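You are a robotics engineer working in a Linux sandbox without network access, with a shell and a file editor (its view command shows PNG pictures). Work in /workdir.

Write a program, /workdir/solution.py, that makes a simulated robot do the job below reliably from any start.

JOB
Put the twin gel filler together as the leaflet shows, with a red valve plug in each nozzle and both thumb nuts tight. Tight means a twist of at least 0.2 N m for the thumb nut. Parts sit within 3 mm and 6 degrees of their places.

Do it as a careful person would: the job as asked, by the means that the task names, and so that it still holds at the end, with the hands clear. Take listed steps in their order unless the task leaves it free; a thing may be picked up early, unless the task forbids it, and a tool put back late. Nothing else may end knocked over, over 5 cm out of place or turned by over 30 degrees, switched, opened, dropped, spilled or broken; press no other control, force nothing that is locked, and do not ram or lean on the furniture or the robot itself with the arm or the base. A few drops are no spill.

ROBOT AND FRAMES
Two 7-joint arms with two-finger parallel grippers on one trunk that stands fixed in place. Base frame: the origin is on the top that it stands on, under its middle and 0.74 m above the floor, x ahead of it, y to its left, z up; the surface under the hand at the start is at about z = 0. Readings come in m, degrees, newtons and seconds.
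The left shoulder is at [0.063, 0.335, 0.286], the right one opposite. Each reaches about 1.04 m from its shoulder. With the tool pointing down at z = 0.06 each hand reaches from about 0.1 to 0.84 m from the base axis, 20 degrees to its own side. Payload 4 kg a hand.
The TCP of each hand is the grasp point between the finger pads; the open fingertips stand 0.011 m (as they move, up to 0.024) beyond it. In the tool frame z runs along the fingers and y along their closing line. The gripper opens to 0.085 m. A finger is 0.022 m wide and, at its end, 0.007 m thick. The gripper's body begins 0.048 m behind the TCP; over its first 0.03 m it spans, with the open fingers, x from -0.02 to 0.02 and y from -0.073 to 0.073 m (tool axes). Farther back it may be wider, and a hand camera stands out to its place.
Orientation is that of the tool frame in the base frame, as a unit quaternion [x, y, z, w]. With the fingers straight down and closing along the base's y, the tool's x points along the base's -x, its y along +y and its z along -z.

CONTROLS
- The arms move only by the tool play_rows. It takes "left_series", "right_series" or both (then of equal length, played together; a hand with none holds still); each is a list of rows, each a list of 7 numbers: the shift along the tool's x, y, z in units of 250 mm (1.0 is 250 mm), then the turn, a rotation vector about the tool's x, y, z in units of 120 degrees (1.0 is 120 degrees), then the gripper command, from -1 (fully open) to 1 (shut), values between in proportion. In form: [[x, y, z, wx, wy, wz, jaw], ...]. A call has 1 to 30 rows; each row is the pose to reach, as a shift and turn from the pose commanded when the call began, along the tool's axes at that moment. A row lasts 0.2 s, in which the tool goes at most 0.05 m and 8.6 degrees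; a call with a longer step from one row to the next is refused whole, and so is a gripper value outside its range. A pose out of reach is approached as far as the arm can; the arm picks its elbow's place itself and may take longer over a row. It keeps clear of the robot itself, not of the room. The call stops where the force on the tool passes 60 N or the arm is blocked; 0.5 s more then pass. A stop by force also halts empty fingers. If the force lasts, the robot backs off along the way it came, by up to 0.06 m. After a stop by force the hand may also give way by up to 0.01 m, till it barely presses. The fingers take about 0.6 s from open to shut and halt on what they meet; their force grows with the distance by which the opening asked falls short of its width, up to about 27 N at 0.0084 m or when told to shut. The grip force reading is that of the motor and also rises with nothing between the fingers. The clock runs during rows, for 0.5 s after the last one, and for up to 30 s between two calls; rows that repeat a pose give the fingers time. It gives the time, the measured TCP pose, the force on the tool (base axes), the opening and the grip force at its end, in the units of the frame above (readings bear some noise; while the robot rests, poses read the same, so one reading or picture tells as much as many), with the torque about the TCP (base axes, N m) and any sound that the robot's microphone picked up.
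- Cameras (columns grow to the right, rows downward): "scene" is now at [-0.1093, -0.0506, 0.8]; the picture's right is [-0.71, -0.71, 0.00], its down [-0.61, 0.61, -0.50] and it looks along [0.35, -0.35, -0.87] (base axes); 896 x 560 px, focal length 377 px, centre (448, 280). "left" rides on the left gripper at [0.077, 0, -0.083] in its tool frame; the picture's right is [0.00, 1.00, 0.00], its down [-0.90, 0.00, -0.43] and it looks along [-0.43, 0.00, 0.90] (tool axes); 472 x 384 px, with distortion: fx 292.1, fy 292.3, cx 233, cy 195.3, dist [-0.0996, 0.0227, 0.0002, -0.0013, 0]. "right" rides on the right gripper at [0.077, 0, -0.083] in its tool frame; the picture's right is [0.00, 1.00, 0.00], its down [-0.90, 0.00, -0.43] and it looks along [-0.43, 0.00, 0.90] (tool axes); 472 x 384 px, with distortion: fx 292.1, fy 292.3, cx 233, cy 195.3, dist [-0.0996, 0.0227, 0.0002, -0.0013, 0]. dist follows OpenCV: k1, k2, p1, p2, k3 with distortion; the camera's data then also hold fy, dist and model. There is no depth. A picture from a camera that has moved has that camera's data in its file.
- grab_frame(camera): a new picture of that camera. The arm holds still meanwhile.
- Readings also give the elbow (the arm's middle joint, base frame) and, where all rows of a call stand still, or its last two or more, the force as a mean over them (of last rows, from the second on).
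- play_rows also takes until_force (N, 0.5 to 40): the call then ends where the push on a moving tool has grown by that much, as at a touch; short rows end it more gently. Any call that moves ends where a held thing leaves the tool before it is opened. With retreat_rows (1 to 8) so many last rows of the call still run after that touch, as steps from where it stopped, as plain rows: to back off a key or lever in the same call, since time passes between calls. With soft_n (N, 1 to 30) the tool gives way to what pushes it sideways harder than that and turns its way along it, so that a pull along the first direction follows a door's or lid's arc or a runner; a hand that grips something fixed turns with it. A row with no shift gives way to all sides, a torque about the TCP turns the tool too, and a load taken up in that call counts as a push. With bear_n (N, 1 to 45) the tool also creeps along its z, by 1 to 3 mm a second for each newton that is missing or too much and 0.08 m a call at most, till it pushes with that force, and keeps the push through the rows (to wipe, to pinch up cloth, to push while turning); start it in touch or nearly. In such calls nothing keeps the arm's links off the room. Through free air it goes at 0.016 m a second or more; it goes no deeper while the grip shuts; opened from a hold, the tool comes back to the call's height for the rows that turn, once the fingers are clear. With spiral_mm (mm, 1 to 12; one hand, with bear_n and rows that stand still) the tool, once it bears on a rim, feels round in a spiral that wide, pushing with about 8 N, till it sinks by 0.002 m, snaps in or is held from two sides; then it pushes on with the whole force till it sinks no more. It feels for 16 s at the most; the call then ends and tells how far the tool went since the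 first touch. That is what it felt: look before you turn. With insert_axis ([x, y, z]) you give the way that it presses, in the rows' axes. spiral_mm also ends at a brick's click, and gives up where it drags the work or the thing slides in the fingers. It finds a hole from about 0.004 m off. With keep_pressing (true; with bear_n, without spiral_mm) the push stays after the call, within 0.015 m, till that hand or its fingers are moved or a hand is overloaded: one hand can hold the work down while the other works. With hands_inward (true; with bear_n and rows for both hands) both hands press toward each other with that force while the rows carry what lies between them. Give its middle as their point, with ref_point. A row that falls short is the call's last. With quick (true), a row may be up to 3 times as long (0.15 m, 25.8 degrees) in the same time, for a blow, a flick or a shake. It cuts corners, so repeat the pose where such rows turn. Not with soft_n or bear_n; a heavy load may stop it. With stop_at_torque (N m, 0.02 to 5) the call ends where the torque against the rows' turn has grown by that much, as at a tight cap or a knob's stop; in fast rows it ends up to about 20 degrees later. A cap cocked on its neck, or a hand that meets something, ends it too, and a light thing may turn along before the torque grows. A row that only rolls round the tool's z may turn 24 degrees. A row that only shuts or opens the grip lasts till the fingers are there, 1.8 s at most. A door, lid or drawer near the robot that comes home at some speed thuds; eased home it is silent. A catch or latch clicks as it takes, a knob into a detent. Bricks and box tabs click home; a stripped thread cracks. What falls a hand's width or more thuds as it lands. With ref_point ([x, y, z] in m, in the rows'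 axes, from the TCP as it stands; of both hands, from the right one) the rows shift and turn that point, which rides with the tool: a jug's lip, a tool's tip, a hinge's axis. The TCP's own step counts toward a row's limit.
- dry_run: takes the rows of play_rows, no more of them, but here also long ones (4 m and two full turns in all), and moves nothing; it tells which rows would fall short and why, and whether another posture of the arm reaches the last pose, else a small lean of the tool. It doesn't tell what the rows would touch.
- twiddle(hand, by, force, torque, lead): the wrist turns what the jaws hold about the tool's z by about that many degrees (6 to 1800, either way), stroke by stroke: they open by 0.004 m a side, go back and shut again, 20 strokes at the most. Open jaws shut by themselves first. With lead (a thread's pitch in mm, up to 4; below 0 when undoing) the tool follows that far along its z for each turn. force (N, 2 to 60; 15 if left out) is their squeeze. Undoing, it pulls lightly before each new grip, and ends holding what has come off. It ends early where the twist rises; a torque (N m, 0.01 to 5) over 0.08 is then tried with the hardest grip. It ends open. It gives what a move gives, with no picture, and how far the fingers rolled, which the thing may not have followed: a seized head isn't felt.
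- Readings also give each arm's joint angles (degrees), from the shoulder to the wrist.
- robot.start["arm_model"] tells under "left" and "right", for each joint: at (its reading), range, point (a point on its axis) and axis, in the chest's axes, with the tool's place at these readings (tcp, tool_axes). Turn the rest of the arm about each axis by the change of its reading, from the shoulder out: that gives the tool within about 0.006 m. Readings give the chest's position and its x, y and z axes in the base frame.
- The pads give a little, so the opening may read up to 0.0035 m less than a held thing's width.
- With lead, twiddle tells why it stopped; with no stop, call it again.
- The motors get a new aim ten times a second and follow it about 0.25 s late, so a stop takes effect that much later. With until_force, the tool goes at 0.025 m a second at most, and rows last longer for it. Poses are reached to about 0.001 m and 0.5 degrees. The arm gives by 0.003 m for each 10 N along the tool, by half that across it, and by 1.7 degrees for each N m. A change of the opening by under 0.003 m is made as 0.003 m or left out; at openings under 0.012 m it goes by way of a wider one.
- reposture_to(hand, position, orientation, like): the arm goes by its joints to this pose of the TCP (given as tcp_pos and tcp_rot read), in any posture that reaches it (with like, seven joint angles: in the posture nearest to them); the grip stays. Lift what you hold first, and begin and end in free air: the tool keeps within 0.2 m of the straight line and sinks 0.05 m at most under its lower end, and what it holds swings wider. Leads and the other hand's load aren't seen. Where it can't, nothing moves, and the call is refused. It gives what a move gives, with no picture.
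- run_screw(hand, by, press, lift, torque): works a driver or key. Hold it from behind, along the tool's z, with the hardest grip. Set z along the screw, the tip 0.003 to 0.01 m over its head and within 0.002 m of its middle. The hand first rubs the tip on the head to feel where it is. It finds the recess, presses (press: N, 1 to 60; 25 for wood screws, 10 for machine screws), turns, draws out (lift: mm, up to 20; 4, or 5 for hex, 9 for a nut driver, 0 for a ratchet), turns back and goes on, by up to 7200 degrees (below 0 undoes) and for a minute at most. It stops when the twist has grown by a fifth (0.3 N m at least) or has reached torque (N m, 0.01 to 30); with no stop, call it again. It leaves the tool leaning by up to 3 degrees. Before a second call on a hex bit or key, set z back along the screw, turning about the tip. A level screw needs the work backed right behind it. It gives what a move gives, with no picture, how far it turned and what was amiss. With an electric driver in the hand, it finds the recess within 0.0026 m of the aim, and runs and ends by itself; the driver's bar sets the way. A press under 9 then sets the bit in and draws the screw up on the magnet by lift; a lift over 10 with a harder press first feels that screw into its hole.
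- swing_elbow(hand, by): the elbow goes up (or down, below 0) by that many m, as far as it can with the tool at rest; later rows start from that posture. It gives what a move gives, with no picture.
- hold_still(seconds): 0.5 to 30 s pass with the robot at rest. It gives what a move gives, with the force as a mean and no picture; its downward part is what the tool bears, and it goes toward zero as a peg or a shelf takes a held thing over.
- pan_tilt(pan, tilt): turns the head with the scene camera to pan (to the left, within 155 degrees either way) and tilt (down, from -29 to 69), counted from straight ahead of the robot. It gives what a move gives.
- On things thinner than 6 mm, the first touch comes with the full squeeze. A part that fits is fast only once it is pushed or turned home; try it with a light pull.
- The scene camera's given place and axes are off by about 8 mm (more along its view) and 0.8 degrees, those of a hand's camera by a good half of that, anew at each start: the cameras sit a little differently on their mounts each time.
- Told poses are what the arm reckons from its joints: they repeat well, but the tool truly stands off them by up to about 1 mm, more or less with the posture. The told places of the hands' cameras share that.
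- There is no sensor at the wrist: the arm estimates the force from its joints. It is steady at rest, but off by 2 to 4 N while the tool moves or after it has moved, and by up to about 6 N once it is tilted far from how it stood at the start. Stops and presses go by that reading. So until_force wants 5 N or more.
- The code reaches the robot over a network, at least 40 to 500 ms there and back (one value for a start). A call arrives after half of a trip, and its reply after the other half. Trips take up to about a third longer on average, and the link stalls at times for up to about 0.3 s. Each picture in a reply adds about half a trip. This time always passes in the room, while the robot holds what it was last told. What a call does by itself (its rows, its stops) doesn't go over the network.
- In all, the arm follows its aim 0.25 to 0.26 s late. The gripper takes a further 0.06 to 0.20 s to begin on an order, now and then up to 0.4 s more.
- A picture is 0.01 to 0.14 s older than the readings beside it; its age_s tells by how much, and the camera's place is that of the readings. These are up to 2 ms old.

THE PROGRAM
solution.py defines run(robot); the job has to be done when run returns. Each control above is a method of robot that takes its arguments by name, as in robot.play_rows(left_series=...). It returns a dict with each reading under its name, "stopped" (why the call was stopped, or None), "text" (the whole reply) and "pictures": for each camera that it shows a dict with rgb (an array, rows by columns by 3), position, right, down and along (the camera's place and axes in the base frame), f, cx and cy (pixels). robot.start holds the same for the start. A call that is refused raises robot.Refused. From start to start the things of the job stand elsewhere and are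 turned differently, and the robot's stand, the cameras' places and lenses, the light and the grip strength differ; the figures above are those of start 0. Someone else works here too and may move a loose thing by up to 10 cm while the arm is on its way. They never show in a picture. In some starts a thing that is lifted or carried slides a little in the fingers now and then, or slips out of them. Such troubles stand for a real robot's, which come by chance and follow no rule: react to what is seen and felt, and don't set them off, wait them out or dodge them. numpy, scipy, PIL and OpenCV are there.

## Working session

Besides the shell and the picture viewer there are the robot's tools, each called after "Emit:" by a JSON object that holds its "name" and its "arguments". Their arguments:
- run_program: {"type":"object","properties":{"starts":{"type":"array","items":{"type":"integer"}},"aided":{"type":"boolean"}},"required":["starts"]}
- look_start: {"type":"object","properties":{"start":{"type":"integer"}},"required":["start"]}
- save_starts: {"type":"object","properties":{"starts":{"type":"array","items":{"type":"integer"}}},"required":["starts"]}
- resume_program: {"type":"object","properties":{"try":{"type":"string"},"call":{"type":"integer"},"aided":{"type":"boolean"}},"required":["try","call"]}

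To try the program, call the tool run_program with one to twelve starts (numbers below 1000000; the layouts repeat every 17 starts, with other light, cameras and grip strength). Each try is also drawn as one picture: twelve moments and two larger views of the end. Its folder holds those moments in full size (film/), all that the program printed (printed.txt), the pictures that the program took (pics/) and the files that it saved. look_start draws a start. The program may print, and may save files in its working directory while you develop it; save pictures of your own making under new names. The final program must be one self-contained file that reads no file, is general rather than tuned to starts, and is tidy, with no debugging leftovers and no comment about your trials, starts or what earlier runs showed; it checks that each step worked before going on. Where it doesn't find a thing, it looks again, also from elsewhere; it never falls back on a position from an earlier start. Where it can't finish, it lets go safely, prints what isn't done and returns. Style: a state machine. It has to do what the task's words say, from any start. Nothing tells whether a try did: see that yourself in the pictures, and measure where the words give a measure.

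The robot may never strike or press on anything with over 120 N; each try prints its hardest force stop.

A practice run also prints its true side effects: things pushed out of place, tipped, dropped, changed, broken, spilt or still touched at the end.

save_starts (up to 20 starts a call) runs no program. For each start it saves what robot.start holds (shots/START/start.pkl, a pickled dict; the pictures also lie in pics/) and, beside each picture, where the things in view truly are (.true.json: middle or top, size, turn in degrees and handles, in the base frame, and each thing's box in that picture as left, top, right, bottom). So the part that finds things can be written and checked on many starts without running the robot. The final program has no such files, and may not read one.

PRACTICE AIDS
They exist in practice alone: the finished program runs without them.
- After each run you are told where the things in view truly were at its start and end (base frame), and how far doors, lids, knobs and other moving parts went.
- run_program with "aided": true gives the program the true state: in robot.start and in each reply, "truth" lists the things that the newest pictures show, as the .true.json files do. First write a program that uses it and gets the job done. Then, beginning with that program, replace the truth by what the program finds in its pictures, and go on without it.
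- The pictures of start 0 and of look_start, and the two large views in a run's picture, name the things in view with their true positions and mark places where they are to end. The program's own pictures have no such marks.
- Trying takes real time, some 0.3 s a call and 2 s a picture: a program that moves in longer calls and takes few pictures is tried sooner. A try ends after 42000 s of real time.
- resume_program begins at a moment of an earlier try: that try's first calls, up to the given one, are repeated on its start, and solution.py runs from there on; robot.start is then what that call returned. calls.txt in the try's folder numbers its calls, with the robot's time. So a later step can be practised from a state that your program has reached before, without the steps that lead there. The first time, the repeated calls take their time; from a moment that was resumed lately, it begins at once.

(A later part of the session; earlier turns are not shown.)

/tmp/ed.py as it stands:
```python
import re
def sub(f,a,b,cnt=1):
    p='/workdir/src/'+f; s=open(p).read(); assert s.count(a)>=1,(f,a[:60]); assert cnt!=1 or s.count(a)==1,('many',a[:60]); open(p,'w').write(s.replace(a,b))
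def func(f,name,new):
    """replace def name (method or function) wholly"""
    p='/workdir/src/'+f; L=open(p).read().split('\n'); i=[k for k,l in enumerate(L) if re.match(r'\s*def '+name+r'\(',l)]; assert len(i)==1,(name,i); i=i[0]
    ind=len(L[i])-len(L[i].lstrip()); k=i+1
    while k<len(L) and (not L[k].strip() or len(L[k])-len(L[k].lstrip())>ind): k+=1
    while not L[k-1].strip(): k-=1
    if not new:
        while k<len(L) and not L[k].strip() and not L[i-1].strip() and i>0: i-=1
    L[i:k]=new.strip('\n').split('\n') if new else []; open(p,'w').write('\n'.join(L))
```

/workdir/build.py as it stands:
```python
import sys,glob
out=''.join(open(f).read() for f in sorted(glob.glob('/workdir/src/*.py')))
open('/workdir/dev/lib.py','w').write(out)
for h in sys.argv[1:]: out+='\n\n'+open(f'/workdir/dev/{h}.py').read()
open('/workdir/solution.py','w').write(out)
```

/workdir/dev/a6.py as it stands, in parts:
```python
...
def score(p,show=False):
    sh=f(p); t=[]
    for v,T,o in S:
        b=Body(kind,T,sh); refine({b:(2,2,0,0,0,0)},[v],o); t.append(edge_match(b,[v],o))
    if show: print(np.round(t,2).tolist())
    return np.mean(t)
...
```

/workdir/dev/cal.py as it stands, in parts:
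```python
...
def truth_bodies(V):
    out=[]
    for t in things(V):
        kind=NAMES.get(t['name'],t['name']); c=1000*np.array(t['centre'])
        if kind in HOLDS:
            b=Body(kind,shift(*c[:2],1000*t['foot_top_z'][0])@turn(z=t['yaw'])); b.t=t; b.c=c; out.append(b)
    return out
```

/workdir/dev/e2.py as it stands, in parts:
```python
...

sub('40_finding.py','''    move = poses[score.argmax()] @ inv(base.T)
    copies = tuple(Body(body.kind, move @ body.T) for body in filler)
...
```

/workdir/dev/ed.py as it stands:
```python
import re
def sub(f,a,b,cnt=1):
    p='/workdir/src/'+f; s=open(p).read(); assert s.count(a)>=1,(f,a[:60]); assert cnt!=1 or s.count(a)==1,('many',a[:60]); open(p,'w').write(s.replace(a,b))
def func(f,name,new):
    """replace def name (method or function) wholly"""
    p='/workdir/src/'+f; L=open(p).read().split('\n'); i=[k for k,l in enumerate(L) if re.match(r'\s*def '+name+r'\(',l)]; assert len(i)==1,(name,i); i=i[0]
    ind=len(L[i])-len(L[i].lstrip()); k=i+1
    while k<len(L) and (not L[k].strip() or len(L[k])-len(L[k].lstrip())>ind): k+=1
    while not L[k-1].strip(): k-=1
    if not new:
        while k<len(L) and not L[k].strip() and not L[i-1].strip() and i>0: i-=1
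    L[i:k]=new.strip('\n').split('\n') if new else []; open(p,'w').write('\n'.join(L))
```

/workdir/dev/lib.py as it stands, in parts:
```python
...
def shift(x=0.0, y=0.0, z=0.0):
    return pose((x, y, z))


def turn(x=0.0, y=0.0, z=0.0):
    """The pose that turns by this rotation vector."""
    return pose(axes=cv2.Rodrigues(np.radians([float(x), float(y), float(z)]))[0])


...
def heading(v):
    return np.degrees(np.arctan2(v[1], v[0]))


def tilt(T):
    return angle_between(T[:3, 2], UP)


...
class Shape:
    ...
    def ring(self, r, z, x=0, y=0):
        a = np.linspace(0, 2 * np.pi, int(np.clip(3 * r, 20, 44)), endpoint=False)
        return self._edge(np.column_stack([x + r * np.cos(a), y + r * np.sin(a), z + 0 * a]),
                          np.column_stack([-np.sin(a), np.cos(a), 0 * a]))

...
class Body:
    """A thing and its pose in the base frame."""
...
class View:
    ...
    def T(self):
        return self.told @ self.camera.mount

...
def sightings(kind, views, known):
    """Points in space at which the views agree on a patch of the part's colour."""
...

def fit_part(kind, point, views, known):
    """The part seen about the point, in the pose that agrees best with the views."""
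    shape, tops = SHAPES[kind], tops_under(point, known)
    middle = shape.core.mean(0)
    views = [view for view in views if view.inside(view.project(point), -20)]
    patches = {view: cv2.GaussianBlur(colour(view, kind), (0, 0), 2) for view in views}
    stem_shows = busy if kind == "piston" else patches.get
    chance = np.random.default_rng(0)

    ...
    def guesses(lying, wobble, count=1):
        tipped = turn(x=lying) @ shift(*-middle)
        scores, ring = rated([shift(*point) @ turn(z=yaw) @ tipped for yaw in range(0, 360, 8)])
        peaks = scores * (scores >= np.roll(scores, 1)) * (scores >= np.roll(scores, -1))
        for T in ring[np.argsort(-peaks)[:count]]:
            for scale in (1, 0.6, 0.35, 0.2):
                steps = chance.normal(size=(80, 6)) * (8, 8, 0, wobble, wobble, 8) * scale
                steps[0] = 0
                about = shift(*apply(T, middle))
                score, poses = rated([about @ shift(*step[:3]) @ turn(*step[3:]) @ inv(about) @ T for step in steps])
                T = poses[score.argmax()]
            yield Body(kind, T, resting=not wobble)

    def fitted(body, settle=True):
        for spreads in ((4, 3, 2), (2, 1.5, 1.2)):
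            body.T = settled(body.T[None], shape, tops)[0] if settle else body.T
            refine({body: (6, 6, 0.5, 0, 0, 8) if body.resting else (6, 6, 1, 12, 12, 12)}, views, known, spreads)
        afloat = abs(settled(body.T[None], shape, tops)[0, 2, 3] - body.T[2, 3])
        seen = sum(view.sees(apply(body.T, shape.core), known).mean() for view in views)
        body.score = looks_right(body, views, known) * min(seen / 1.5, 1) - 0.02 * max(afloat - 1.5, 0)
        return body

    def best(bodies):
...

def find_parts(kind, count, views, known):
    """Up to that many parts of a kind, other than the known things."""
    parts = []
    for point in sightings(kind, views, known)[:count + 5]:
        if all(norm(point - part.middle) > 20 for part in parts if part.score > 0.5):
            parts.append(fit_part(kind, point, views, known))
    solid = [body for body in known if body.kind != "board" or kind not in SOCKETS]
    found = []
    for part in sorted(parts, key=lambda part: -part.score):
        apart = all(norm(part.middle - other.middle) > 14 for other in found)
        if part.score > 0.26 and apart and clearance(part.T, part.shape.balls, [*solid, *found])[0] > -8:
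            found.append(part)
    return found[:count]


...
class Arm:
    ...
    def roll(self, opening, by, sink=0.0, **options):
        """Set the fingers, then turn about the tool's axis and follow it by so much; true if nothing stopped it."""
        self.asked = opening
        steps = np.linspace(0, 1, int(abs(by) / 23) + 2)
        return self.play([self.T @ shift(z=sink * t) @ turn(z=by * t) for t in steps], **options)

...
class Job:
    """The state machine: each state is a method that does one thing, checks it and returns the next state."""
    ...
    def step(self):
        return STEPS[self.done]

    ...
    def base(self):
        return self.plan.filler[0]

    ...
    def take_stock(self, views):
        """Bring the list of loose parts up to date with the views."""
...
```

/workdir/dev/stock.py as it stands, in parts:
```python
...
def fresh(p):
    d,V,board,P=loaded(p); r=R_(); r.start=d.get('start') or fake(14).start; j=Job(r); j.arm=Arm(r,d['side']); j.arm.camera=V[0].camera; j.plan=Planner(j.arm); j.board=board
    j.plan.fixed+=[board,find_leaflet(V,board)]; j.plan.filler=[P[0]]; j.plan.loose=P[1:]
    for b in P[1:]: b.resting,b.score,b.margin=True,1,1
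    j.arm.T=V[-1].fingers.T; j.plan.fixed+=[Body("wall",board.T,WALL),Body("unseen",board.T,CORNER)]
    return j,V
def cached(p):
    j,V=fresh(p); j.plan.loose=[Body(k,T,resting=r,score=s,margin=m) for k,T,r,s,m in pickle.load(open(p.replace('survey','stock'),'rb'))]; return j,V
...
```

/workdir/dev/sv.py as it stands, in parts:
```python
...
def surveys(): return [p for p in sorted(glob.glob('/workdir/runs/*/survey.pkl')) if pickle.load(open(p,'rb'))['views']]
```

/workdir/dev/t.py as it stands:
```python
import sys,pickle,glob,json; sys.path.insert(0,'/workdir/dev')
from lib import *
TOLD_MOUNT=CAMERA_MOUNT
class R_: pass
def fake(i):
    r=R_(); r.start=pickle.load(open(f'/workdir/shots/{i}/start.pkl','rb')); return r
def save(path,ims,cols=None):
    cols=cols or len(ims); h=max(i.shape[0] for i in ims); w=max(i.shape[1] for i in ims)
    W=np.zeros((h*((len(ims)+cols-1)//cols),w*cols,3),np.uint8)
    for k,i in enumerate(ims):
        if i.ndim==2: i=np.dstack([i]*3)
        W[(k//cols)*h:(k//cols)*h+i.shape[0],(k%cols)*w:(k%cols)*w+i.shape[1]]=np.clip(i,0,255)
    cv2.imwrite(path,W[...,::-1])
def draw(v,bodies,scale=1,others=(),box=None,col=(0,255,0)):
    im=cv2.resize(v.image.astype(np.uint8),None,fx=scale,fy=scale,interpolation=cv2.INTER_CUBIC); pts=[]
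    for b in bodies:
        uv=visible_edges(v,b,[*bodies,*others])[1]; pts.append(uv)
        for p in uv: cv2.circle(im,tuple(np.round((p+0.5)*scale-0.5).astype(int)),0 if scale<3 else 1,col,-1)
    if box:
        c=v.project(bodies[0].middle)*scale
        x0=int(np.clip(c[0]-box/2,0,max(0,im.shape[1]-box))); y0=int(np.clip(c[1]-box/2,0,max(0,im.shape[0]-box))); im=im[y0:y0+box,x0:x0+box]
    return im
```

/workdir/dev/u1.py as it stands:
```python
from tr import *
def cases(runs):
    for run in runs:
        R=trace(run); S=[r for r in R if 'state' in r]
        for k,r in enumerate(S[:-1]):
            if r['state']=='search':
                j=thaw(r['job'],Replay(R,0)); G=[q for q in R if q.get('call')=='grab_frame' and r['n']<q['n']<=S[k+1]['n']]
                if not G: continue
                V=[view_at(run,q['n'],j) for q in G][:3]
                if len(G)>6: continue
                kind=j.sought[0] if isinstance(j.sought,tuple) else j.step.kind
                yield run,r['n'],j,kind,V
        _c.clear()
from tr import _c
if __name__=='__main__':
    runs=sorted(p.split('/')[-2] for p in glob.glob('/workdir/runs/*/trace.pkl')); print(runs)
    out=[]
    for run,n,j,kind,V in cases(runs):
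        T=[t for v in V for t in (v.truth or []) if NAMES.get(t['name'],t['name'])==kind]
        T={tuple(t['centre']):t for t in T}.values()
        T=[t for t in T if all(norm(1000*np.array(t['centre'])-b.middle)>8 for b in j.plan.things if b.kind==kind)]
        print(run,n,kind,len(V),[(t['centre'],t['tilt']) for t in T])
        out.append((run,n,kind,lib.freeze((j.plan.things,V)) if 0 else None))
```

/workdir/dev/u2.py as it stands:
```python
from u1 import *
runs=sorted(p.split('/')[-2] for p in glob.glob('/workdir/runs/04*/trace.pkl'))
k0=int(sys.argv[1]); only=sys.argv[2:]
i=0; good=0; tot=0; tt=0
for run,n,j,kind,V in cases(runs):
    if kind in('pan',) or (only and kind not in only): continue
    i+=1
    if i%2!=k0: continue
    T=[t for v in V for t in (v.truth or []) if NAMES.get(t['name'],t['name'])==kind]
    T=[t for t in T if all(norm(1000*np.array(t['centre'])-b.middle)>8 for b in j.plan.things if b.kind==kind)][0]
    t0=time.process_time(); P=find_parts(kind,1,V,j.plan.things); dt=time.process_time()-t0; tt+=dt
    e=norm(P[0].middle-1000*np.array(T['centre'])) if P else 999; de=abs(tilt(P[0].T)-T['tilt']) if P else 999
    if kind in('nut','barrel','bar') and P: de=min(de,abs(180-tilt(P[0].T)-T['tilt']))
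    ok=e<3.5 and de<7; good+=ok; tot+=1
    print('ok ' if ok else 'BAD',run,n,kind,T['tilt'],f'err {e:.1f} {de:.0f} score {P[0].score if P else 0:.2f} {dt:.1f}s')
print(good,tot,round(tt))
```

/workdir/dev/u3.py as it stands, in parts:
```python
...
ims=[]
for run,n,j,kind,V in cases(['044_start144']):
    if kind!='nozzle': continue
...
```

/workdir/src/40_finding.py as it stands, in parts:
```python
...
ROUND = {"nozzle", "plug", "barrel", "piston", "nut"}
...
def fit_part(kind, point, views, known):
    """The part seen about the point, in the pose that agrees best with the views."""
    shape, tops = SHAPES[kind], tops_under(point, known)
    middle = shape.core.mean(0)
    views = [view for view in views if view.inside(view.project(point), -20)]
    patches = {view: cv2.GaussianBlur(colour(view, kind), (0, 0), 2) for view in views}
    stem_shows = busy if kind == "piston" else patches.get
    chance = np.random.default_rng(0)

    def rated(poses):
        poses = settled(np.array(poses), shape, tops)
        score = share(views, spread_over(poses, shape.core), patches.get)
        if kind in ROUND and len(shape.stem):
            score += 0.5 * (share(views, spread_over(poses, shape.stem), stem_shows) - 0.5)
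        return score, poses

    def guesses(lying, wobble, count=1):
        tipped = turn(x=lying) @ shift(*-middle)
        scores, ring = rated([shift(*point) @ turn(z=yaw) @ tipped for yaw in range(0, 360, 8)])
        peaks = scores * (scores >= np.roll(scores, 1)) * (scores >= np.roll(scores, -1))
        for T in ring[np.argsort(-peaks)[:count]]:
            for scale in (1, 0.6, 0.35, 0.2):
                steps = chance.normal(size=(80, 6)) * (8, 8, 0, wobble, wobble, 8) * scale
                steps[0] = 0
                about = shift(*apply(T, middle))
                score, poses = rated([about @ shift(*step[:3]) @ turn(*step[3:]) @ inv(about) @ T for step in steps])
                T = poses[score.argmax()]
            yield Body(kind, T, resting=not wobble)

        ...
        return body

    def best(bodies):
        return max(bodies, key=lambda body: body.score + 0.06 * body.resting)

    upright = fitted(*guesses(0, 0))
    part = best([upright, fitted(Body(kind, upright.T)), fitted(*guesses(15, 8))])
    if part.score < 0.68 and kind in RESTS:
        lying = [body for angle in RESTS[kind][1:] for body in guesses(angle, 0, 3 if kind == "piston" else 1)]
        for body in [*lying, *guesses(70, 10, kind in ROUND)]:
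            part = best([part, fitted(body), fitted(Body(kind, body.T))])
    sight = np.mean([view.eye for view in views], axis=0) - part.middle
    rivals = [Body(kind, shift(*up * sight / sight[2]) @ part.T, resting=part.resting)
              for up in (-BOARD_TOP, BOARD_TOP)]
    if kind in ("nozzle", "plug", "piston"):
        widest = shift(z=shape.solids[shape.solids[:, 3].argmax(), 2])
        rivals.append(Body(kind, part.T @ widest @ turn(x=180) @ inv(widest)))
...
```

```bash
cd /workdir/dev && cat > u4.py <<'E'
from u1 import *
import inspect
src=inspect.getsource(lib.fit_part)
src=src.replace("        for T in ring[np.argsort","        if lying==55: print('  ring',np.round(scores[::2]*100).astype(int))\n        for T in ring[np.argsort")
src=src.replace("            yield Body(kind, T,","            if lying==55: print('  guess',round(heading(T[:3,2])),Body(kind,T).middle,score.max())\n            yield Body(kind, T,")
src=src.replace("        return body\n","        print('   fit',round(tilt(body.T)),round(heading(body.T[:3,2])),body.middle,round(body.score,2),round(afloat,1)) if 35<tilt(body.T)<75 else 0\n        return body\n")
exec(src,lib.__dict__)
for run,n,j,kind,V in cases(['044_start144']):
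    if kind!='nozzle' or n not in (120,149,224,235): continue
    S=sightings(kind,V,j.plan.things); print(n,S[0])
    lib.fit_part(kind,S[0],V,j.plan.things)
E
python3 u4.py
```

```text
120 [ 431.1 -241.2   36. ]
   fit 42 -77 [ 427.8 -237.4   23.2] 0.4 1.8
  ring [70 79 71 65 64 67 77 82 83 83 86 83 82 80 78 74 73 66 60 58 56 57 63]
  guess 73 [ 427.2 -252.3   22. ] 0.8619156507028531
   fit 55 77 [ 427.  -254.    22.2] 0.33 0.2
   fit 55 79 [ 427.4 -254.1   22.5] 0.34 0.6
   fit 74 60 [ 425.1 -250.1   26. ] 0.34 0.4
   fit 41 -81 [ 427.1 -239.    18.1] 0.32 7.1
   fit 38 -65 [ 427.7 -239.2   28. ] 0.33 2.3
149 [ 429.7 -239.4   39. ]
   fit 38 -83 [ 428.1 -239.3   22.4] 0.35 3.3
  ring [68 71 64 63 67 71 76 87 88 90 85 76 73 76 73 73 68 65 63 60 58 59 63]
  guess 48 [ 422.9 -247.6   22. ] 0.8994406076442627
   fit 55 44 [ 424.2 -248.9   21.7] 0.32 0.2
   fit 59 44 [ 423.8 -249.1   21.8] 0.33 0.7
   fit 55 45 [ 423.9 -249.2   22.3] 0.32 0.2
   fit 56 49 [ 424.7 -250.6   22.8] 0.3 1.0
224 [ 440.4 -223.3   39. ]
   fit 36 -14 [ 438.5 -228.6   23.6] 0.37 2.5
  ring [57 53 51 51 59 66 64 66 69 73 85 89 89 91 90 86 84 78 72 67 62 60 58]
  guess 90 [ 443.7 -238.3   22. ] 0.9505582927786971
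   fit 55 83 [ 442.2 -237.9   21.7] 0.32 0.3
   fit 51 81 [ 441.9 -237.1   20.8] 0.32 2.2
   fit 60 88 [ 443.2 -237.9   23.3] 0.29 0.1
   fit 56 85 [ 442.6 -237.9   21.9] 0.32 0.0
235 [ 448.6 -228.1   39. ]
  ring [ 73  75  76  81  95 100  96  92  92  94  92  89  81  78  82  74  73  70  68  68  69  71  73]
  guess -27 [ 437.6 -227.8   22. ] 1.062189384732828
   fit 55 -28 [ 437.9 -228.    22.3] 0.78 0.3
   fit 55 -28 [ 437.8 -227.9   22.4] 0.78 0.6
   fit 56 -28 [ 437.8 -227.9   22.4] 0.78 0.5
   fit 56 -28 [ 437.8 -227.9   22.4] 0.78 0.5
   fit 55 -32 [ 436.7 -227.7   16.1] 0.37 5.8
   fit 55 -28 [ 439.7 -226.9   28.1] 0.32 6.1
```

```bash
cd /workdir/dev && python3 - <<'E'
from ed import *
sub('40_finding.py','''        scores, ring = rated([shift(*point) @ turn(z=yaw) @ tipped for yaw in range(0, 360, 8)])
        peaks = scores * (scores >= np.roll(scores, 1)) * (scores >= np.roll(scores, -1))
        for T in ring[np.argsort(-peaks)[:count]]:
''','''        ring = [best_of(spots @ turn(z=yaw) @ tipped) for yaw in range(0, 360, 8)]
        scores = np.array([score for score, _ in ring])
        peaks = scores * (scores >= np.roll(scores, 1)) * (scores >= np.roll(scores, -1))
        for _, T in (ring[k] for k in np.argsort(-peaks)[:count]):
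''')
sub('40_finding.py','''                score, poses = rated([about @ shift(*step[:3]) @ turn(*step[3:]) @ inv(about) @ T for step in steps])
                T = poses[score.argmax()]
''','''                _, T = best_of([about @ shift(*step[:3]) @ turn(*step[3:]) @ inv(about) @ T for step in steps])
''')
sub('40_finding.py','''    def rated(poses):''','''    def best_of(poses):''')
sub('40_finding.py','''        return score, poses
''','''        return score.max(), poses[score.argmax()]
''')
sub('40_finding.py','''    chance = np.random.default_rng(0)

    def best_of''','''    spots = np.array([shift(*point + (x, y, 0)) for x in (-6, 0, 6) for y in (-6, 0, 6)])
    chance = np.random.default_rng(0)

    def best_of''')
E
cd .. && python3 build.py h_spy && cd dev && (python3 u2.py 0 > s0.txt & python3 u2.py 1 > s1.txt; wait); grep -v "^ok" s0.txt s1.txt; grep nozzle s0.txt s1.txt | cut -c8-
```

```text
s0.txt:BAD 044_start144 157 nozzle 57 err 20.3 66 score 0.32 4.1s
s0.txt:BAD 044_start144 462 piston 86 err 80.1 8 score 0.56 3.1s
s0.txt:23 25 83
s1.txt:25 25 83
ok  040_start129 121 nozzle 180 err 1.0 0 score 0.79 6.3s
ok  040_start129 157 nozzle 90 err 1.7 0 score 0.67 7.2s
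ok  040_start130 111 nozzle 0 err 1.3 0 score 0.79 6.5s
ok  044_start144 120 nozzle 57 err 0.9 2 score 0.68 5.6s
BAD 044_start144 157 nozzle 57 err 20.3 66 score 0.32 4.1s
ok  044_start144 224 nozzle 56 err 1.6 1 score 0.79 3.0s
ok  040_start125 113 nozzle plate 6 err 1.8 1 score 0.68 2.0s
ok  040_start129 129 nozzle 180 err 0.9 0 score 0.79 6.8s
ok  043_start144 120 nozzle 57 err 0.9 2 score 0.69 4.6s
ok  044_start144 149 nozzle 57 err 1.0 2 score 0.66 2.0s
ok  044_start144 206 nozzle 57 err 1.8 1 score 0.69 3.6s
ok  044_start144 235 nozzle 56 err 1.5 1 score 0.78 6.3s
```

```bash
cd /workdir/dev && python3 - <<'E'
from ed import *
sub('40_finding.py','''guesses(angle, 0, 3 if kind == "piston" else 1)]''','''guesses(angle, 0, 3 if has_stem else 1)]''')
sub('40_finding.py','''        if kind in ROUND and len(shape.stem):
''','''        if has_stem:
''')
sub('40_finding.py','''    stem_shows = busy if kind == "piston" else patches.get
''','''    has_stem = kind in ("nozzle", "piston")
    stem_shows = patches.get if kind == "nozzle" else busy
''')
E
cd .. && python3 build.py h_spy && cd dev && (python3 u2.py 0 nozzle > s0.txt & python3 u2.py 1 nozzle > s1.txt; wait); cat s0.txt s1.txt; (python3 stock.py 0 > s0.txt & python3 stock.py 1 > s1.txt; wait); cat s0.txt s1.txt
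```

```text
ok  040_start129 129 nozzle 180 err 0.9 0 score 0.79 11.8s
ok  040_start130 111 nozzle 0 err 1.3 0 score 0.79 11.6s
ok  044_start144 120 nozzle 57 err 0.9 2 score 0.68 9.9s
ok  044_start144 157 nozzle 57 err 1.2 2 score 0.66 7.5s
ok  044_start144 224 nozzle 56 err 1.6 1 score 0.79 5.2s
5 5 46
ok  040_start129 121 nozzle 180 err 1.0 0 score 0.80 11.2s
ok  040_start129 157 nozzle 90 err 1.7 0 score 0.67 13.4s
ok  043_start144 120 nozzle 57 err 0.9 2 score 0.69 7.6s
ok  044_start144 149 nozzle 57 err 1.0 2 score 0.66 3.5s
ok  044_start144 206 nozzle 57 err 1.8 1 score 0.69 5.6s
ok  044_start144 235 nozzle 56 err 1.5 1 score 0.78 11.1s
6 6 52
14 14 []  True 0.0 True 0.0 True 0.0 27.5
20 14 []  True 0.0 True 0.0 True 0.0 26.7
24 14 []  True 0.1 True 0.1 True 0.1 31.1
27 14 []  True 0.1 True 0.1 True 0.1 26.8
17 14 []  True 0.0 True 0.0 True 0.0 31.4
29 14 []  True 0.0 True 0.0 True 0.0 27.7
18 14 []  True 0.1 True 0.1 True 0.1 27.0
23 14 []  True 0.1 True 0.1 True 0.1 30.3
33 14 []  True 0.1 True 0.1 True 0.1 29.8
19 14 []  True 0.1 True 0.1 True 0.1 33.3
22 14 [('barrel', 5)]  True 0.1 True 0.1 True 0.1 31.9
26 14 []  True 0.2 True 0.2 True 0.2 30.0
30 14 []  True 0.0 True 0.0 True 0.0 31.7
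25 14 [('piston', 45)]  True 0.1 True 0.1 True 0.1 34.3
32 14 []  True 0.1 True 0.1 True 0.1 28.3
21 14 []  True 0.1 True 0.1 True 0.1 31.4
28 14 []  True 0.0 True 0.0 True 0.0 27.3
```

```bash
cd /workdir/dev && cat > u5.py <<'E'
from stock import *
import lib,re
old=open('solution_041.py').read(); oldf=old[old.index('def fit_part'):old.index('def find_parts')]
new=lib.fit_part
for name in ('25','22'):
  p=[p for p in surveys() if p[-13:-11]==name][0]
  for ver in ('new','old'):
    if ver=='old': exec(oldf,lib.__dict__)
    else: lib.fit_part=new
    j,V=fresh(p); t0=time.time(); j.take_stock(V); T=truth_bodies(V)
    print(name,ver,round(time.time()-t0),[(b.kind,round(min(norm(t.c-b.middle) for t in T if t.kind==b.kind)),round(tilt(b.T)),round(b.score,2)) for b in j.plan.loose if b.kind in('piston','barrel')])
E
python3 u5.py
```

```text
25 new 27 [('piston', 2, 0, np.float64(0.56)), ('piston', 45, 100, np.float64(0.36)), ('barrel', 2, 0, np.float64(0.56)), ('barrel', 4, 0, np.float64(0.52))]
25 old 19 [('piston', 2, 0, np.float64(0.56)), ('piston', 2, 100, np.float64(0.51)), ('barrel', 4, 2, np.float64(0.59)), ('barrel', 2, 0, np.float64(0.56))]
22 new 24 [('piston', 2, 0, np.float64(0.73)), ('piston', 2, 72, np.float64(0.44)), ('barrel', 1, 0, np.float64(0.68)), ('barrel', 5, 0, np.float64(0.58))]
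22 old 17 [('piston', 2, 0, np.float64(0.73)), ('piston', 2, 72, np.float64(0.47)), ('barrel', 1, 0, np.float64(0.67)), ('barrel', 5, 0, np.float64(0.59))]
```

```bash
cd /workdir/dev && python3 - <<'E'
from ed import *
sub('40_finding.py','''        peaks = scores * (scores >= np.roll(scores, 1)) * (scores >= np.roll(scores, -1))
''','''        peaks = scores * (scores >= np.max([np.roll(scores, k) for k in range(-3, 4)], axis=0))
''')
E
cd .. && python3 build.py h_spy && cd dev && cat > u6.py <<'E'
from stock import *
import lib,inspect
np.set_printoptions(precision=1,suppress=True,linewidth=220)
src=inspect.getsource(lib.fit_part)
src=src.replace("        for _, T in (ring","        if lying==100: print('  ring',np.round(scores*100).astype(int))\n        for _, T in (ring")
src=src.replace("            yield Body(kind, T,","            if lying==100: print('  guess',round(heading(T[:3,2])),Body(kind,T).middle,_)\n            yield Body(kind, T,")
src=src.replace("        return body\n","        print('   fit',round(tilt(body.T)),round(heading(body.T[:3,2])),body.middle,round(body.score,2),round(afloat,1)) if 85<tilt(body.T)<115 and body.score>.3 else 0\n        return body\n")
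exec(src,lib.__dict__)
p=[p for p in surveys() if p[-13:-11]=='25'][0]
j,V=cached(p); j.plan.loose=[b for b in j.plan.loose if b.kind not in('piston','barrel')]
print([t.c for t in truth_bodies(V) if t.kind=='piston'])
for s in sightings('piston',V,j.plan.things)[:2]:
    print(s); lib.fit_part('piston',s,V,j.plan.things)
E
python3 u6.py
```

```text
[array([ 357., -417.,   47.]), array([231.,  11.,  11.])]
[249.  -11.8  12. ]
  ring [64 63 63 60 60 61 61 61 61 62 65 66 67 66 46 71 73 74 78 71 62 56 53 52 53 56 61 67 75 74 67 60 57 56 57 64 70 72 76 74 75 74 73 66 66]
  guess 54 [275.7  19.4  10.8] 0.8042714579352075
  guess -125 [229.6 -46.6  10.8] 0.7885292534645506
  guess 137 [225.   13.7  10.8] 0.7761153402467174
   fit 100 58 [275.5  14.9  10.9] 0.36 0.1
   fit 101 58 [275.6  14.   11.8] 0.37 0.1
   fit 104 -145 [227.6 -41.3  14.2] 0.31 0.3
   fit 100 134 [229.1  11.1  10.7] 0.51 0.1
   fit 101 134 [229.1  10.9  10.5] 0.52 1.0
[ 352.9 -418.1    9. ]
  ring [55 52 52 56 57 49 46 45 46 43 40 38 38 39 42 45 47 48 47 46 44 44 45 47 48 49 48 43 46 48 49 48 51 54 54 53 52 57 61 58 58 59 59 57 57]
  guess -149 [ 319.6 -434.3   10.8] 0.6131135839111894
  guess -64 [ 372.3 -450.7   10.8] 0.6000387239214025
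  guess 116 [ 338.3 -381.5   10.8] 0.5223730053040269
   fit 92 -63 [ 370.4 -447.9   13.4] 0.3 1.8
```

```bash
cd /workdir/dev && (python3 u2.py 0 > s0.txt & python3 u2.py 1 > s1.txt; wait); grep -v ^ok s0.txt s1.txt; (python3 stock.py 0 > s0.txt & python3 stock.py 1 > s1.txt; wait); cat s0.txt s1.txt
```

```text
s0.txt:BAD 044_start144 462 piston 86 err 80.1 8 score 0.56 2.8s
s0.txt:24 25 96
s1.txt:25 25 88
14 14 []  True 0.0 True 0.0 True 0.0 22.3
20 14 []  True 0.0 True 0.0 True 0.0 23.0
24 14 []  True 0.1 True 0.1 True 0.1 27.4
27 14 []  True 0.1 True 0.1 True 0.1 23.8
17 14 []  True 0.0 True 0.0 True 0.0 27.0
29 14 []  True 0.0 True 0.0 True 0.0 24.5
18 14 []  True 0.1 True 0.1 True 0.1 26.9
23 14 []  True 0.1 True 0.1 True 0.1 31.0
33 14 []  True 0.1 True 0.1 True 0.1 32.4
19 14 []  True 0.1 True 0.1 True 0.1 27.8
22 14 [('barrel', 5)]  True 0.1 True 0.1 True 0.1 26.6
26 14 []  True 0.2 True 0.2 True 0.2 25.4
30 14 []  True 0.0 True 0.0 True 0.0 27.9
25 14 []  True 0.1 True 0.1 True 0.1 29.1
32 14 []  True 0.1 True 0.1 True 0.1 25.6
21 14 []  True 0.1 True 0.1 True 0.1 31.0
28 14 []  True 0.0 True 0.0 True 0.0 28.9
```

```bash
cd /workdir/dev; cat ../runs/044_start144/printed.txt | tail -32; python3 tr.py 044_start144 395 470 | cut -c1-190
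```

```text
nozzle: no grasp reaches it
nozzle: a barrel was set down for a better grasp
nozzle: it isn't where it was
nozzle: it slipped out of the fingers
nozzle: it isn't where it was
nozzle: a nozzle was set down for a better grasp
nozzle: in place
plug: in place
plug: laid on its side for a better grasp
plug: a plug was set down for a better grasp
plug: in place
barrel: in place
barrel: in place
piston: it slipped out of the fingers
piston: laid on its side for a better grasp
piston: a piston was set down for a better grasp
piston: in place
piston: a piston was set down for a better grasp
piston: in place
clamp plate: in place
nut: in place
nut: in place
bar: in place
The filler is put together.
  395 741.5 play {'until_force': 7} [ 30.7   0.1 127.9] w0.0 F[ 0.1 -1.6  0.5] stopped in row 1 (right hand): the force on t 
  396 742.3 play  [ 30.7   0.1 127.9] w0.0 F[ 0.8 -1.1  3.8]  
  397 744.9 play {'bear_n': 45} [ 30.6  -0.1 126.5] w0.0 F[ 7.2  8.2 43.7]  
  398 look [ 30.5   0.9 126.5] e plug[-32.3  -0.5  93. ]t0 e plug[31.4 -0.8 93. ]t0
  399 745.8 play  [ 31.7  -0.  130.8] w0.0 F[-0.2 -1.6 -0.8]  
== 399 advance plug 
  400 747.0 play  [ 31.2   0.5 237.3] w0.0 F[ 0.3 -1.3 -1.2]  
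== 400 choose barrel 
== 400 pick barrel lean 0 at [359.9 -65.9  36. ] tilt 0 final True
  401 751.8 play  [ 31.2   0.4 237.2] w56.0 F[ 0.3 -1.2 -1. ]  
  402 754.6 play  [ 299.6 -104.8  125.5] w56.0 F[-1.3 -0.1 -0.8]  
  403 look [ 299.9 -103.3  125.6] barrel[ 299.  -105.8   28. ]t0 barrel[385.2  84.1  20. ]t0
  404 755.7 play  [ 297.8 -105.8   74.2] w56.0 F[-0.  -1.6  0.6]  
  405 757.2 play {'until_force': 9} [ 298.1 -106.2   56.8] w56.0 F[ 0.7 -1.3  0.6]  
  406 758.9 play  [ 298.  -106.2   56.7] w40.0 F[ 0.8 -1.1  0.4]  
  407 look [ 298.  -104.9   56.7] barrel[ 298.2 -105.    28. ]t1 barrel[385.2  84.1  20. ]t0
  408 760.7 play  [ 298.  -105.3   97. ] w40.0 F[-1.1 -2.  -1.1]  
== 408 carry barrel load off [ 1.6 -0.2 -0.5] [-0.  -0.1 -0. ]
  409 764.9 play  [-34.1  -3.3 183.9] w40.0 F[ 0.8 -0.9  0.4]  
  410 look [-33.9  -2.  183.8] barrel[-33.   -2.7 155. ]t1 barrel[385.2  84.1  20. ]t0
== 410 line_up barrel load off [ 1.6 -0.2 -0.5] [-0.  -0.1 -0. ]
  411 766.7 play  [-33.7  -1.2 166.3] w40.0 F[ 0.6 -1.8  0.6]  
  412 look [-33.8   0.  166.6] barrel[-32.8  -0.9 138. ]t1 barrel[384.5  87.7  20. ]t0
  413 768.6 play  [-33.6  -1.6 164. ] w40.0 F[ 0.4 -1.9  0.6]  
== 413 insert barrel load off [ 1.6 -0.2 -0.5] [-0.  -0.1 -0. ]
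  414 770.4 play {'until_force': 7} [-34.   -2.3 144.6] w40.0 F[-0.2 -1.1  1.4] stopped in row 1 (right hand): the force on t 
  415 771.2 play  [-34.1  -2.5 144.6] w40.0 F[ 0.2 -0.5  4.6]  
== 415 release barrel load off [ 1.6 -0.2 -0.5] [-0.  -0.1 -0. ]
  416 773.1 play  [-34.1  -2.4 144.6] w48.0 F[-0.6 -1.4  0.5]  
  417 774.1 play  [-33.6  -2.  187.4] w48.0 F[ 0.9 -1.  -1.7]  
  418 look [-33.6  -0.6 187.5] barrel[-32.7  -1.2 116. ]t0 barrel[384.4  88.   20. ]t0
== 418 advance barrel 
  419 775.4 play  [-33.9  -1.5 237.4] w48.0 F[ 0.4 -1.1 -0.4]  
== 419 choose barrel 
== 419 pick barrel lean 10 at [ 165.8 -140.    28. ] tilt 0 final True
  420 777.2 play  [-33.9  -1.5 236.9] w56.0 F[ 0.2 -1.  -0.5]  
  421 780.5 play  [389.5  76.6 115.8] w56.0 F[ 0.5 -0.5 -0.7]  
  422 look [389.4  77.6 115.9] barrel[-32.7  -1.2 116. ]t0 barrel[384.4  88.   20. ]t0
  423 781.7 play  [385.4  83.7  65.1] w56.0 F[ 0.9 -1.5 -0.4]  
  424 783.0 play {'until_force': 9} [384.1  86.8  47.7] w56.0 F[ 0.9 -1.4 -0.1]  
  425 784.5 play  [384.4  86.1  48. ] w39.6 F[ 0.4 -1.1  0.2]  
  426 look [384.1  87.1  48.1] barrel[-32.7  -1.2 116. ]t0 barrel[383.  88.  20.]t1
  427 786.4 play  [384.   86.5  88.4] w39.6 F[-0.4  0.3 -2.6]  
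== 427 carry barrel load off [0.6 0.4 0.1] [ 0.   0.2 -0.2]
  428 791.2 play  [ 33.8  -0.1 185.7] w39.6 F[ 0.9 -0.8  0.6]  
  429 look [ 33.6   1.  186. ] barrel[-32.7  -1.2 116. ]t0 barrel[ 32.3   0.8 158. ]t1
== 429 line_up barrel load off [0.6 0.4 0.1] [ 0.   0.2 -0.2]
  430 793.5 play  [ 34.3  -1.6 165.9] w39.6 F[ 1.3 -0.8  1. ]  
  431 look [ 34.1  -0.6 166.3] barrel[-32.6  -0.3 116. ]t0 barrel[ 32.5  -0.4 138. ]t0
  432 795.4 play  [ 34.   -2.1 162.7] w39.6 F[ 1.6 -0.6  0.5]  
== 432 insert barrel load off [0.6 0.4 0.1] [ 0.   0.2 -0.2]
  433 797.1 play {'until_force': 7} [ 34.2  -1.7 143.8] w39.6 F[ 0.4 -0.8  3. ] stopped in row 1 (right hand): the force on t 
  434 797.9 play  [ 33.8  -1.9 143.7] w39.6 F[ 0.6 -0.4  6.5]  
== 434 release barrel load off [0.6 0.4 0.1] [ 0.   0.2 -0.2]
  435 799.3 play  [ 33.9  -2.  143.7] w48.0 F[-0.1 -1.   1.8]  
  436 800.3 play  [ 41.3  -6.1 186.8] w48.0 F[ 0.1 -2.1 -0.5]  
  437 look [ 41.   -4.8 186.7] barrel[-32.1  -0.6 116. ]t0 barrel[ 32.3  -0.1 116. ]t0
== 437 advance barrel 
  438 801.4 play  [ 40.9  -5.4 237. ] w48.0 F[-0.  -0.1 -1. ]  
== 438 choose piston 
== 438 search piston 
  439 802.4 play  [ 40.9  -5.6 236.6] w39.6 F[-0.1 -0.2 -1. ]  
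  440 805.6 play  [482.8 -33.3 188.1] w40.0 F[ 0.2 -0.9 -0.5]  
  441 look [482.4 -32.3 188.1] piston[ 53.8 146.9  39. ]t0 piston[445.  -67.6   3. ]t100
  442 808.5 play  [ 483.3 -103.6  191.3] w40.0 F[-0.2 -1.9 -0.7]  
  443 look [ 483.1 -102.8  190.8] piston[ 53.8 146.9  39. ]t0 piston[445.  -67.6   3. ]t100
  444 811.4 play  [ 413.3 -110.7  190.2] w40.0 F[ 0.1 -1.7 -1.4]  
  445 look [ 413.  -109.8  190.1] piston[ 53.8 146.9  39. ]t0 piston[445.  -67.6   3. ]t100
== 445 choose piston 
== 445 pick piston lean 0 at [ 356.2 -418.4   47.5] tilt 0 final True
  446 819.0 play  [ 413.3 -110.6  190. ] w23.7 F[ 0.5 -1.8 -1.4]  
  447 822.1 play  [ 52.2 146.9 137.8] w24.1 F[ 0.1 -2.  -1.1]  
  448 look [ 52.2 148.  137.8] piston[ 53.8 146.9  39. ]t0 piston[445.  -67.6   3. ]t100
  449 823.2 play  [ 54.1 147.   85.5] w24.1 F[ 0.7 -0.7  0.6]  
  450 824.5 play {'until_force': 9} [ 53.8 146.8  67.9] w23.7 F[ 1.3 -1.3  0.2]  
  451 825.7 play  [ 53.8 146.8  68. ] w8.1 F[ 1.2 -1.3 -0. ]  
  452 look [ 53.8 148.   68.3] piston[ 53.8 146.9  39. ]t0 piston[445.  -67.6   3. ]t100
  453 828.6 play  [ 54.1 147.  108.5] w0.0 F[-0.3  0.1 -2.5] stopped in row 2 (right hand): the held thing 
== 453 carry piston load off [ 1.1  0.2 -0.1] [ 0.  -0.1  0. ]
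  454 829.4 play  [ 54.1 147.1 108.2] w0.0 F[-0.2  0.2 -2.7]  
== 454 search piston 
  455 830.5 play  [ 54.1 147.1 108.2] w40.0 F[-0.1  0.2 -2.5]  
  456 831.5 play  [ 54.3 147.4 152. ] w40.0 F[-0.6 -0.7 -2.6]  
  457 832.7 play  [ 51.  121.2 150.1] w40.0 F[-0.1 -1.  -0.2]  
  458 look [ 51.  122.1 150.1] piston[22.6 90.4 12. ]t86 piston[445.  -67.6   3. ]t100
  459 835.6 play  [ 27.6 148.3 150.2] w40.0 F[ 1.5 -1.8 -0.7]  
  460 look [ 27.8 149.7 150.2] piston[22.6 90.4 12. ]t86 piston[445.  -67.6   3. ]t100
  461 838.6 play  [ 52.5 174.8 149.9] w40.0 F[-0.4 -0.9  0.4]  
  462 look [ 52.6 175.9 149.9] piston[22.6 90.4 12. ]t86 piston[445.  -67.6   3. ]t100
== 462 choose piston 
== 462 search piston 
  463 844.9 play  [ 52.4 174.8 149.9] w40.0 F[-0.4 -0.8  0.3]  
  464 845.7 play  [ 52.  174.9 152.1] w40.0 F[-0.7 -0.1 -0.4]  
  465 847.3 play  [  4.7 110.9 144. ] w40.0 F[ 1.  -2.  -1.2]  
  466 look [  5.  111.9 144. ] piston[22.6 90.4 12. ]t86 piston[445.  -67.6   3. ]t100
  467 850.2 play  [ -1.1  75.8 144.7] w40.0 F[ 1.4 -1.  -0.7]  
  468 look [ -1.2  77.1 144.7] piston[22.6 90.4 12. ]t86 piston[445.  -67.6   3. ]t100
  469 853.2 play  [ 34.8  67.9 144.9] w40.0 F[-0.  -1.7 -1.5]  
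  470 look [ 34.8  69.1 144.8] piston[22.6 90.4 12. ]t86 piston[445.  -67.6   3. ]t100
== 470 choose piston 
== 470 search piston 
```

```bash
cd /workdir/dev && python3 tr.py 042_start133 66 92 | cut -c1-170; python3 - <<'E'
import json
patch='''B = job.base.T.copy()
for b in job.plan.filler: b.T = B @ turn(z=1.3) @ inv(B) @ b.T
Job.advance = Job.finish
'''
json.dump([["042_start133",74,patch]],open('resume.json','w'))
E
```

```text
  66 146.5 play  [ 27.8   8.  237.2] w0.0 F[ 0.4  0.4 -0.6]  
== 66 choose nozzle plate 
== 66 pick nozzle plate lean 0 at [ 679.2 -514.8   22. ] tilt 0 final True
  67 148.1 play  [ 27.8   7.9 236.7] w65.9 F[ 0.4  0.4 -0.5]  
  68 150.5 play  [-245.3  -11.2   99.9] w65.9 F[ 0.6 -0.5 -0.4]  
  69 look [-244.   -11.2   99.5]  plate[-245.2  -11.1   14. ]t0
  70 152.1 play  [-246.1  -11.2   48.6] w65.9 F[ 0.6 -0.4  0.2]  
  71 153.6 play {'until_force': 9} [-246.1  -11.2   30.6] w65.9 F[-0.1 -0.8 -1. ]  
  72 155.4 play  [-246.3  -11.5   31.4] w50.0 F[ 0.4 -1.3  0.9]  
  73 look [-245.2  -11.7   31.2]  plate[-245.2  -11.1   14. ]t0
  74 157.5 play  [-245.4  -10.3   69.3] w50.0 F[ 0.2 -0.8 -4.7]  
== 74 carry nozzle plate load off [ 0.3  0.6 -0.7] [ 0.  -0.1  0. ]
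  75 161.2 play  [ -1.9 -65.4 215.5] w50.0 F[-0.4 -1.  -2.4]  
  76 look [ -0.8 -65.6 215.9]  plate[ -1.7 -65.1 198. ]t0
== 76 line_up nozzle plate load off [ 0.3  0.6 -0.7] [ 0.  -0.1  0. ]
  77 163.8 play  [ -1.6  -0.1 196.1] w50.0 F[ 0.3 -0.1 -1.7]  
  78 look [ -0.5  -0.6 196. ]  plate[ -0.8  -0.4 179. ]t0
  79 165.8 play  [ -0.7   0.  192.7] w50.0 F[ 0.4  0.1 -3. ]  
== 79 insert nozzle plate load off [ 0.3  0.6 -0.7] [ 0.  -0.1  0. ]
  80 167.2 play {'until_force': 7} [ -1.3   0.2 177.5] w50.0 F[-0.3  2.1 -1.7]  
  81 look [ -0.3  -0.1 177.5]  plate[ -0.1   0.3 160. ]t1
  82 172.9 play {'until_force': 7} [-1.1  0.  93.2] w50.0 F[0.5 1.2 0.2] stopped in row 3 (right hand): the force on t 
  83 173.8 play  [-1.2  0.1 93. ] w50.0 F[-0.6  2.5  2.8]  
== 83 release nozzle plate load off [ 0.3  0.6 -0.7] [ 0.  -0.1  0. ]
  84 175.4 play  [-0.9  0.1 93.2] w58.4 F[ 0.3 -0.4 -1.2]  
  85 176.5 play  [ -0.7  -0.4 136.2] w58.4 F[ 0.8  0.1 -1. ]  
  86 look [  0.3  -0.6 136.3]  plate[-0.1  0.3 76. ]t0
== 86 advance nozzle plate 
  87 178.3 play  [  0.1  -0.  237.6] w58.4 F[-0.3 -1.1 -0.9]  
== 87 choose nozzle 
== 87 pick nozzle lean 0 at [334.3  26.8  20.3] tilt 0 final True
  88 183.6 play  [ -0.1  -0.2 237.1] w58.4 F[-0.4 -1.1 -0.9]  
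  89 187.0 play  [ 381.5 -146.4  111.2] w58.4 F[ 0.9  0.4 -0.1]  
  90 look [ 382.1 -146.1  110.8] nozzle[ 382.8 -142.8   13. ]t0 nozzle[397.3 -57.8  13. ]t0
  91 188.5 play  [ 382.7 -143.7   58.8] w58.4 F[ 1.6 -1.  -0.8]  
  92 190.0 play {'until_force': 9} [ 381.8 -143.    41.2] w58.4 F[ 0.4 -0.7 -0.7]  
```

Emit:
{"name": "resume_program", "arguments": {"try": "042_start133", "call": 74, "aided": true}}

```text
start 133: the program ran to its end; ended at 178 s after 13 calls; force stops 0; side effects: none; picture: runs/045_start133/film.png
truly, at the start (base frame, m): drip pan middle [0.619, -0.596, 0.016], turned -62.0 degrees; nozzle plate middle [0.679, -0.516, 0.022], turned 135.0 degrees; nozzle middle [0.334, 0.025, 0.021], turned -136.0 degrees; valve plug middle [0.489, -0.199, 0.018], turned 59.0 degrees; barrel middle [0.304, -0.351, 0.028], turned -44.0 degrees; piston middle [0.385, -0.441, 0.047], turned 32.0 degrees; nozzle middle [0.263, -0.024, 0.021], turned 146.0 degrees; valve plug middle [0.283, -0.226, 0.018], turned -1.0 degrees; barrel middle [0.145, -0.132, 0.028], turned -108.0 degrees; piston middle [0.21, -0.067, 0.047], turned 46.0 degrees; clamp plate middle [0.738, -0.457, 0.022], turned 135.0 degrees; push bar middle [0.626, -0.257, 0.015], turned -154.0 degrees; thumb nut middle [0.416, -0.115, 0.014], turned -150.0 degrees; thumb nut middle [0.277, -0.3, 0.011], turned -149.0 degrees; leaflet middle [0.313, -0.6, 0.133], turned 132.0 degrees; filler base middle [0.499, -0.35, 0.092], turned 135.0 degrees
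truly, at the end (base frame, m): drip pan middle [0.499, -0.35, 0.028], turned -45.0 degrees; nozzle plate middle [0.498, -0.349, 0.084], turned 135.0 degrees; nozzle middle [0.334, 0.025, 0.021], turned -136.0 degrees; valve plug middle [0.489, -0.199, 0.018], turned 59.0 degrees; barrel middle [0.304, -0.351, 0.028], turned -44.0 degrees; piston middle [0.385, -0.441, 0.047], turned 32.0 degrees; nozzle middle [0.263, -0.024, 0.021], turned 146.0 degrees; valve plug middle [0.283, -0.226, 0.018], turned -1.0 degrees; barrel middle [0.145, -0.132, 0.028], turned -108.0 degrees; piston middle [0.21, -0.067, 0.047], turned 46.0 degrees; clamp plate middle [0.738, -0.457, 0.022], turned 135.0 degrees; push bar middle [0.626, -0.257, 0.015], turned -153.0 degrees; thumb nut middle [0.416, -0.115, 0.014], turned -150.0 degrees; thumb nut middle [0.277, -0.3, 0.011], turned -149.0 degrees; filler base middle [0.499, -0.35, 0.092], turned 135.0 degrees; filler board middle [0.53, -0.318, 0.018], turned 135.0 degrees
The filler is put together.
Not done: nozzle plate, nozzle, nozzle, plug, plug, barrel, barrel, piston, piston, clamp plate, nut, nut, bar
```

```bash
cd /workdir/dev && python3 tr.py 045_start133 75 92 | cut -c1-170; sed -i 's/z=1.3/z=-2.6/' resume.json
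```

```text
  75 161.2 play  [ -1.4 -65.2 215.1] w50.0 F[-0.  -0.6 -2.3]  
  76 look [ -0.5 -65.3 215.5]  plate[ -1.  -64.3 198. ]t1
== 76 line_up nozzle plate load off [ 0.3  0.6 -0.7] [ 0.  -0.1  0. ]
  77 163.7 play  [ -2.1  -0.2 196.9] w50.0 F[ 0.3 -0.6 -2.4]  
  78 look [ -0.8  -0.7 196.7]  plate[ -1.2   0.6 179. ]t0
  79 165.5 play  [ -0.4   0.3 193.4] w50.0 F[ 0.2 -1.2 -2.3]  
== 79 insert nozzle plate load off [ 0.3  0.6 -0.7] [ 0.  -0.1  0. ]
  80 166.7 play {'until_force': 7} [ -1.1   0.2 181.3] w50.0 F[-1.5  1.7 -0.3]  
  81 look [  0.    0.1 181. ]  plate[ -0.5   1.3 164. ]t0
  82 172.3 play {'until_force': 7} [-1.3  0.2 93.2] w50.0 F[-0.5  1.3 -0.9] stopped in row 3 (right hand): the force on t 
  83 173.2 play  [-1.2 -0.  93.2] w50.0 F[-0.3  2.1  2.1]  
== 83 release nozzle plate load off [ 0.3  0.6 -0.7] [ 0.  -0.1  0. ]
  84 174.8 play  [-1.1 -0.  93.3] w58.4 F[ 0.6 -1.2 -0.4]  
  85 175.9 play  [  0.1  -0.4 136.7] w58.4 F[ 0.8 -1.5 -1.1]  
  86 look [  1.2  -0.6 136.3]  plate[ 0.2  0.5 76. ]t0
== 86 finish nozzle plate 
  87 178.0 play  [  0.1  -0.5 316.9] w58.4 F[ 0.3 -0.5 -0.9]  
== 87 end nozzle plate 
```

Emit:
{"name": "resume_program", "arguments": {"try": "042_start133", "call": 74, "aided": true}}

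```text
start 133: the program ran to its end; ended at 270 s after 75 calls; force stops 0; side effects: none; picture: runs/046_start133/film.png
truly, at the start (base frame, m): drip pan middle [0.619, -0.596, 0.016], turned -62.0 degrees; nozzle plate middle [0.679, -0.516, 0.022], turned 135.0 degrees; nozzle middle [0.334, 0.025, 0.021], turned -136.0 degrees; valve plug middle [0.489, -0.199, 0.018], turned 59.0 degrees; barrel middle [0.304, -0.351, 0.028], turned -44.0 degrees; piston middle [0.385, -0.441, 0.047], turned 32.0 degrees; nozzle middle [0.263, -0.024, 0.021], turned 146.0 degrees; valve plug middle [0.283, -0.226, 0.018], turned -1.0 degrees; barrel middle [0.145, -0.132, 0.028], turned -108.0 degrees; piston middle [0.21, -0.067, 0.047], turned 46.0 degrees; clamp plate middle [0.738, -0.457, 0.022], turned 135.0 degrees; push bar middle [0.626, -0.257, 0.015], turned -154.0 degrees; thumb nut middle [0.416, -0.115, 0.014], turned -150.0 degrees; thumb nut middle [0.277, -0.3, 0.011], turned -149.0 degrees; leaflet middle [0.313, -0.6, 0.133], turned 132.0 degrees; filler base middle [0.499, -0.35, 0.092], turned 135.0 degrees
truly, at the end (base frame, m): drip pan middle [0.499, -0.351, 0.028], turned -46.0 degrees; nozzle plate middle [0.498, -0.35, 0.084], turned 135.0 degrees; nozzle middle [0.334, 0.025, 0.021], turned -136.0 degrees; valve plug middle [0.489, -0.199, 0.018], turned 59.0 degrees; barrel middle [0.304, -0.351, 0.028], turned -44.0 degrees; piston middle [0.385, -0.441, 0.047], turned 32.0 degrees; nozzle middle [0.263, -0.024, 0.021], turned 146.0 degrees; valve plug middle [0.283, -0.226, 0.018], turned -1.0 degrees; barrel middle [0.145, -0.132, 0.028], turned -108.0 degrees; piston middle [0.21, -0.067, 0.047], turned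 46.0 degrees; clamp plate middle [0.737, -0.458, 0.022], turned 135.0 degrees; push bar middle [0.626, -0.257, 0.015], turned -154.0 degrees; thumb nut middle [0.416, -0.115, 0.014], turned -150.0 degrees; thumb nut middle [0.277, -0.3, 0.011], turned -149.0 degrees; filler base middle [0.498, -0.351, 0.092], turned 135.0 degrees; filler board middle [0.53, -0.318, 0.018], turned 135.0 degrees
nozzle plate: it caught on a post
nozzle plate: it caught on a post
nozzle plate: it stopped 79 mm short
nozzle plate: it has swung in the fingers
nozzle plate: it can't be put in place as it is held
nozzle plate: put down to be taken anew
The filler is put together.
Not done: nozzle plate, nozzle, nozzle, plug, plug, barrel, barrel, piston, piston, clamp plate, nut, nut, bar
```

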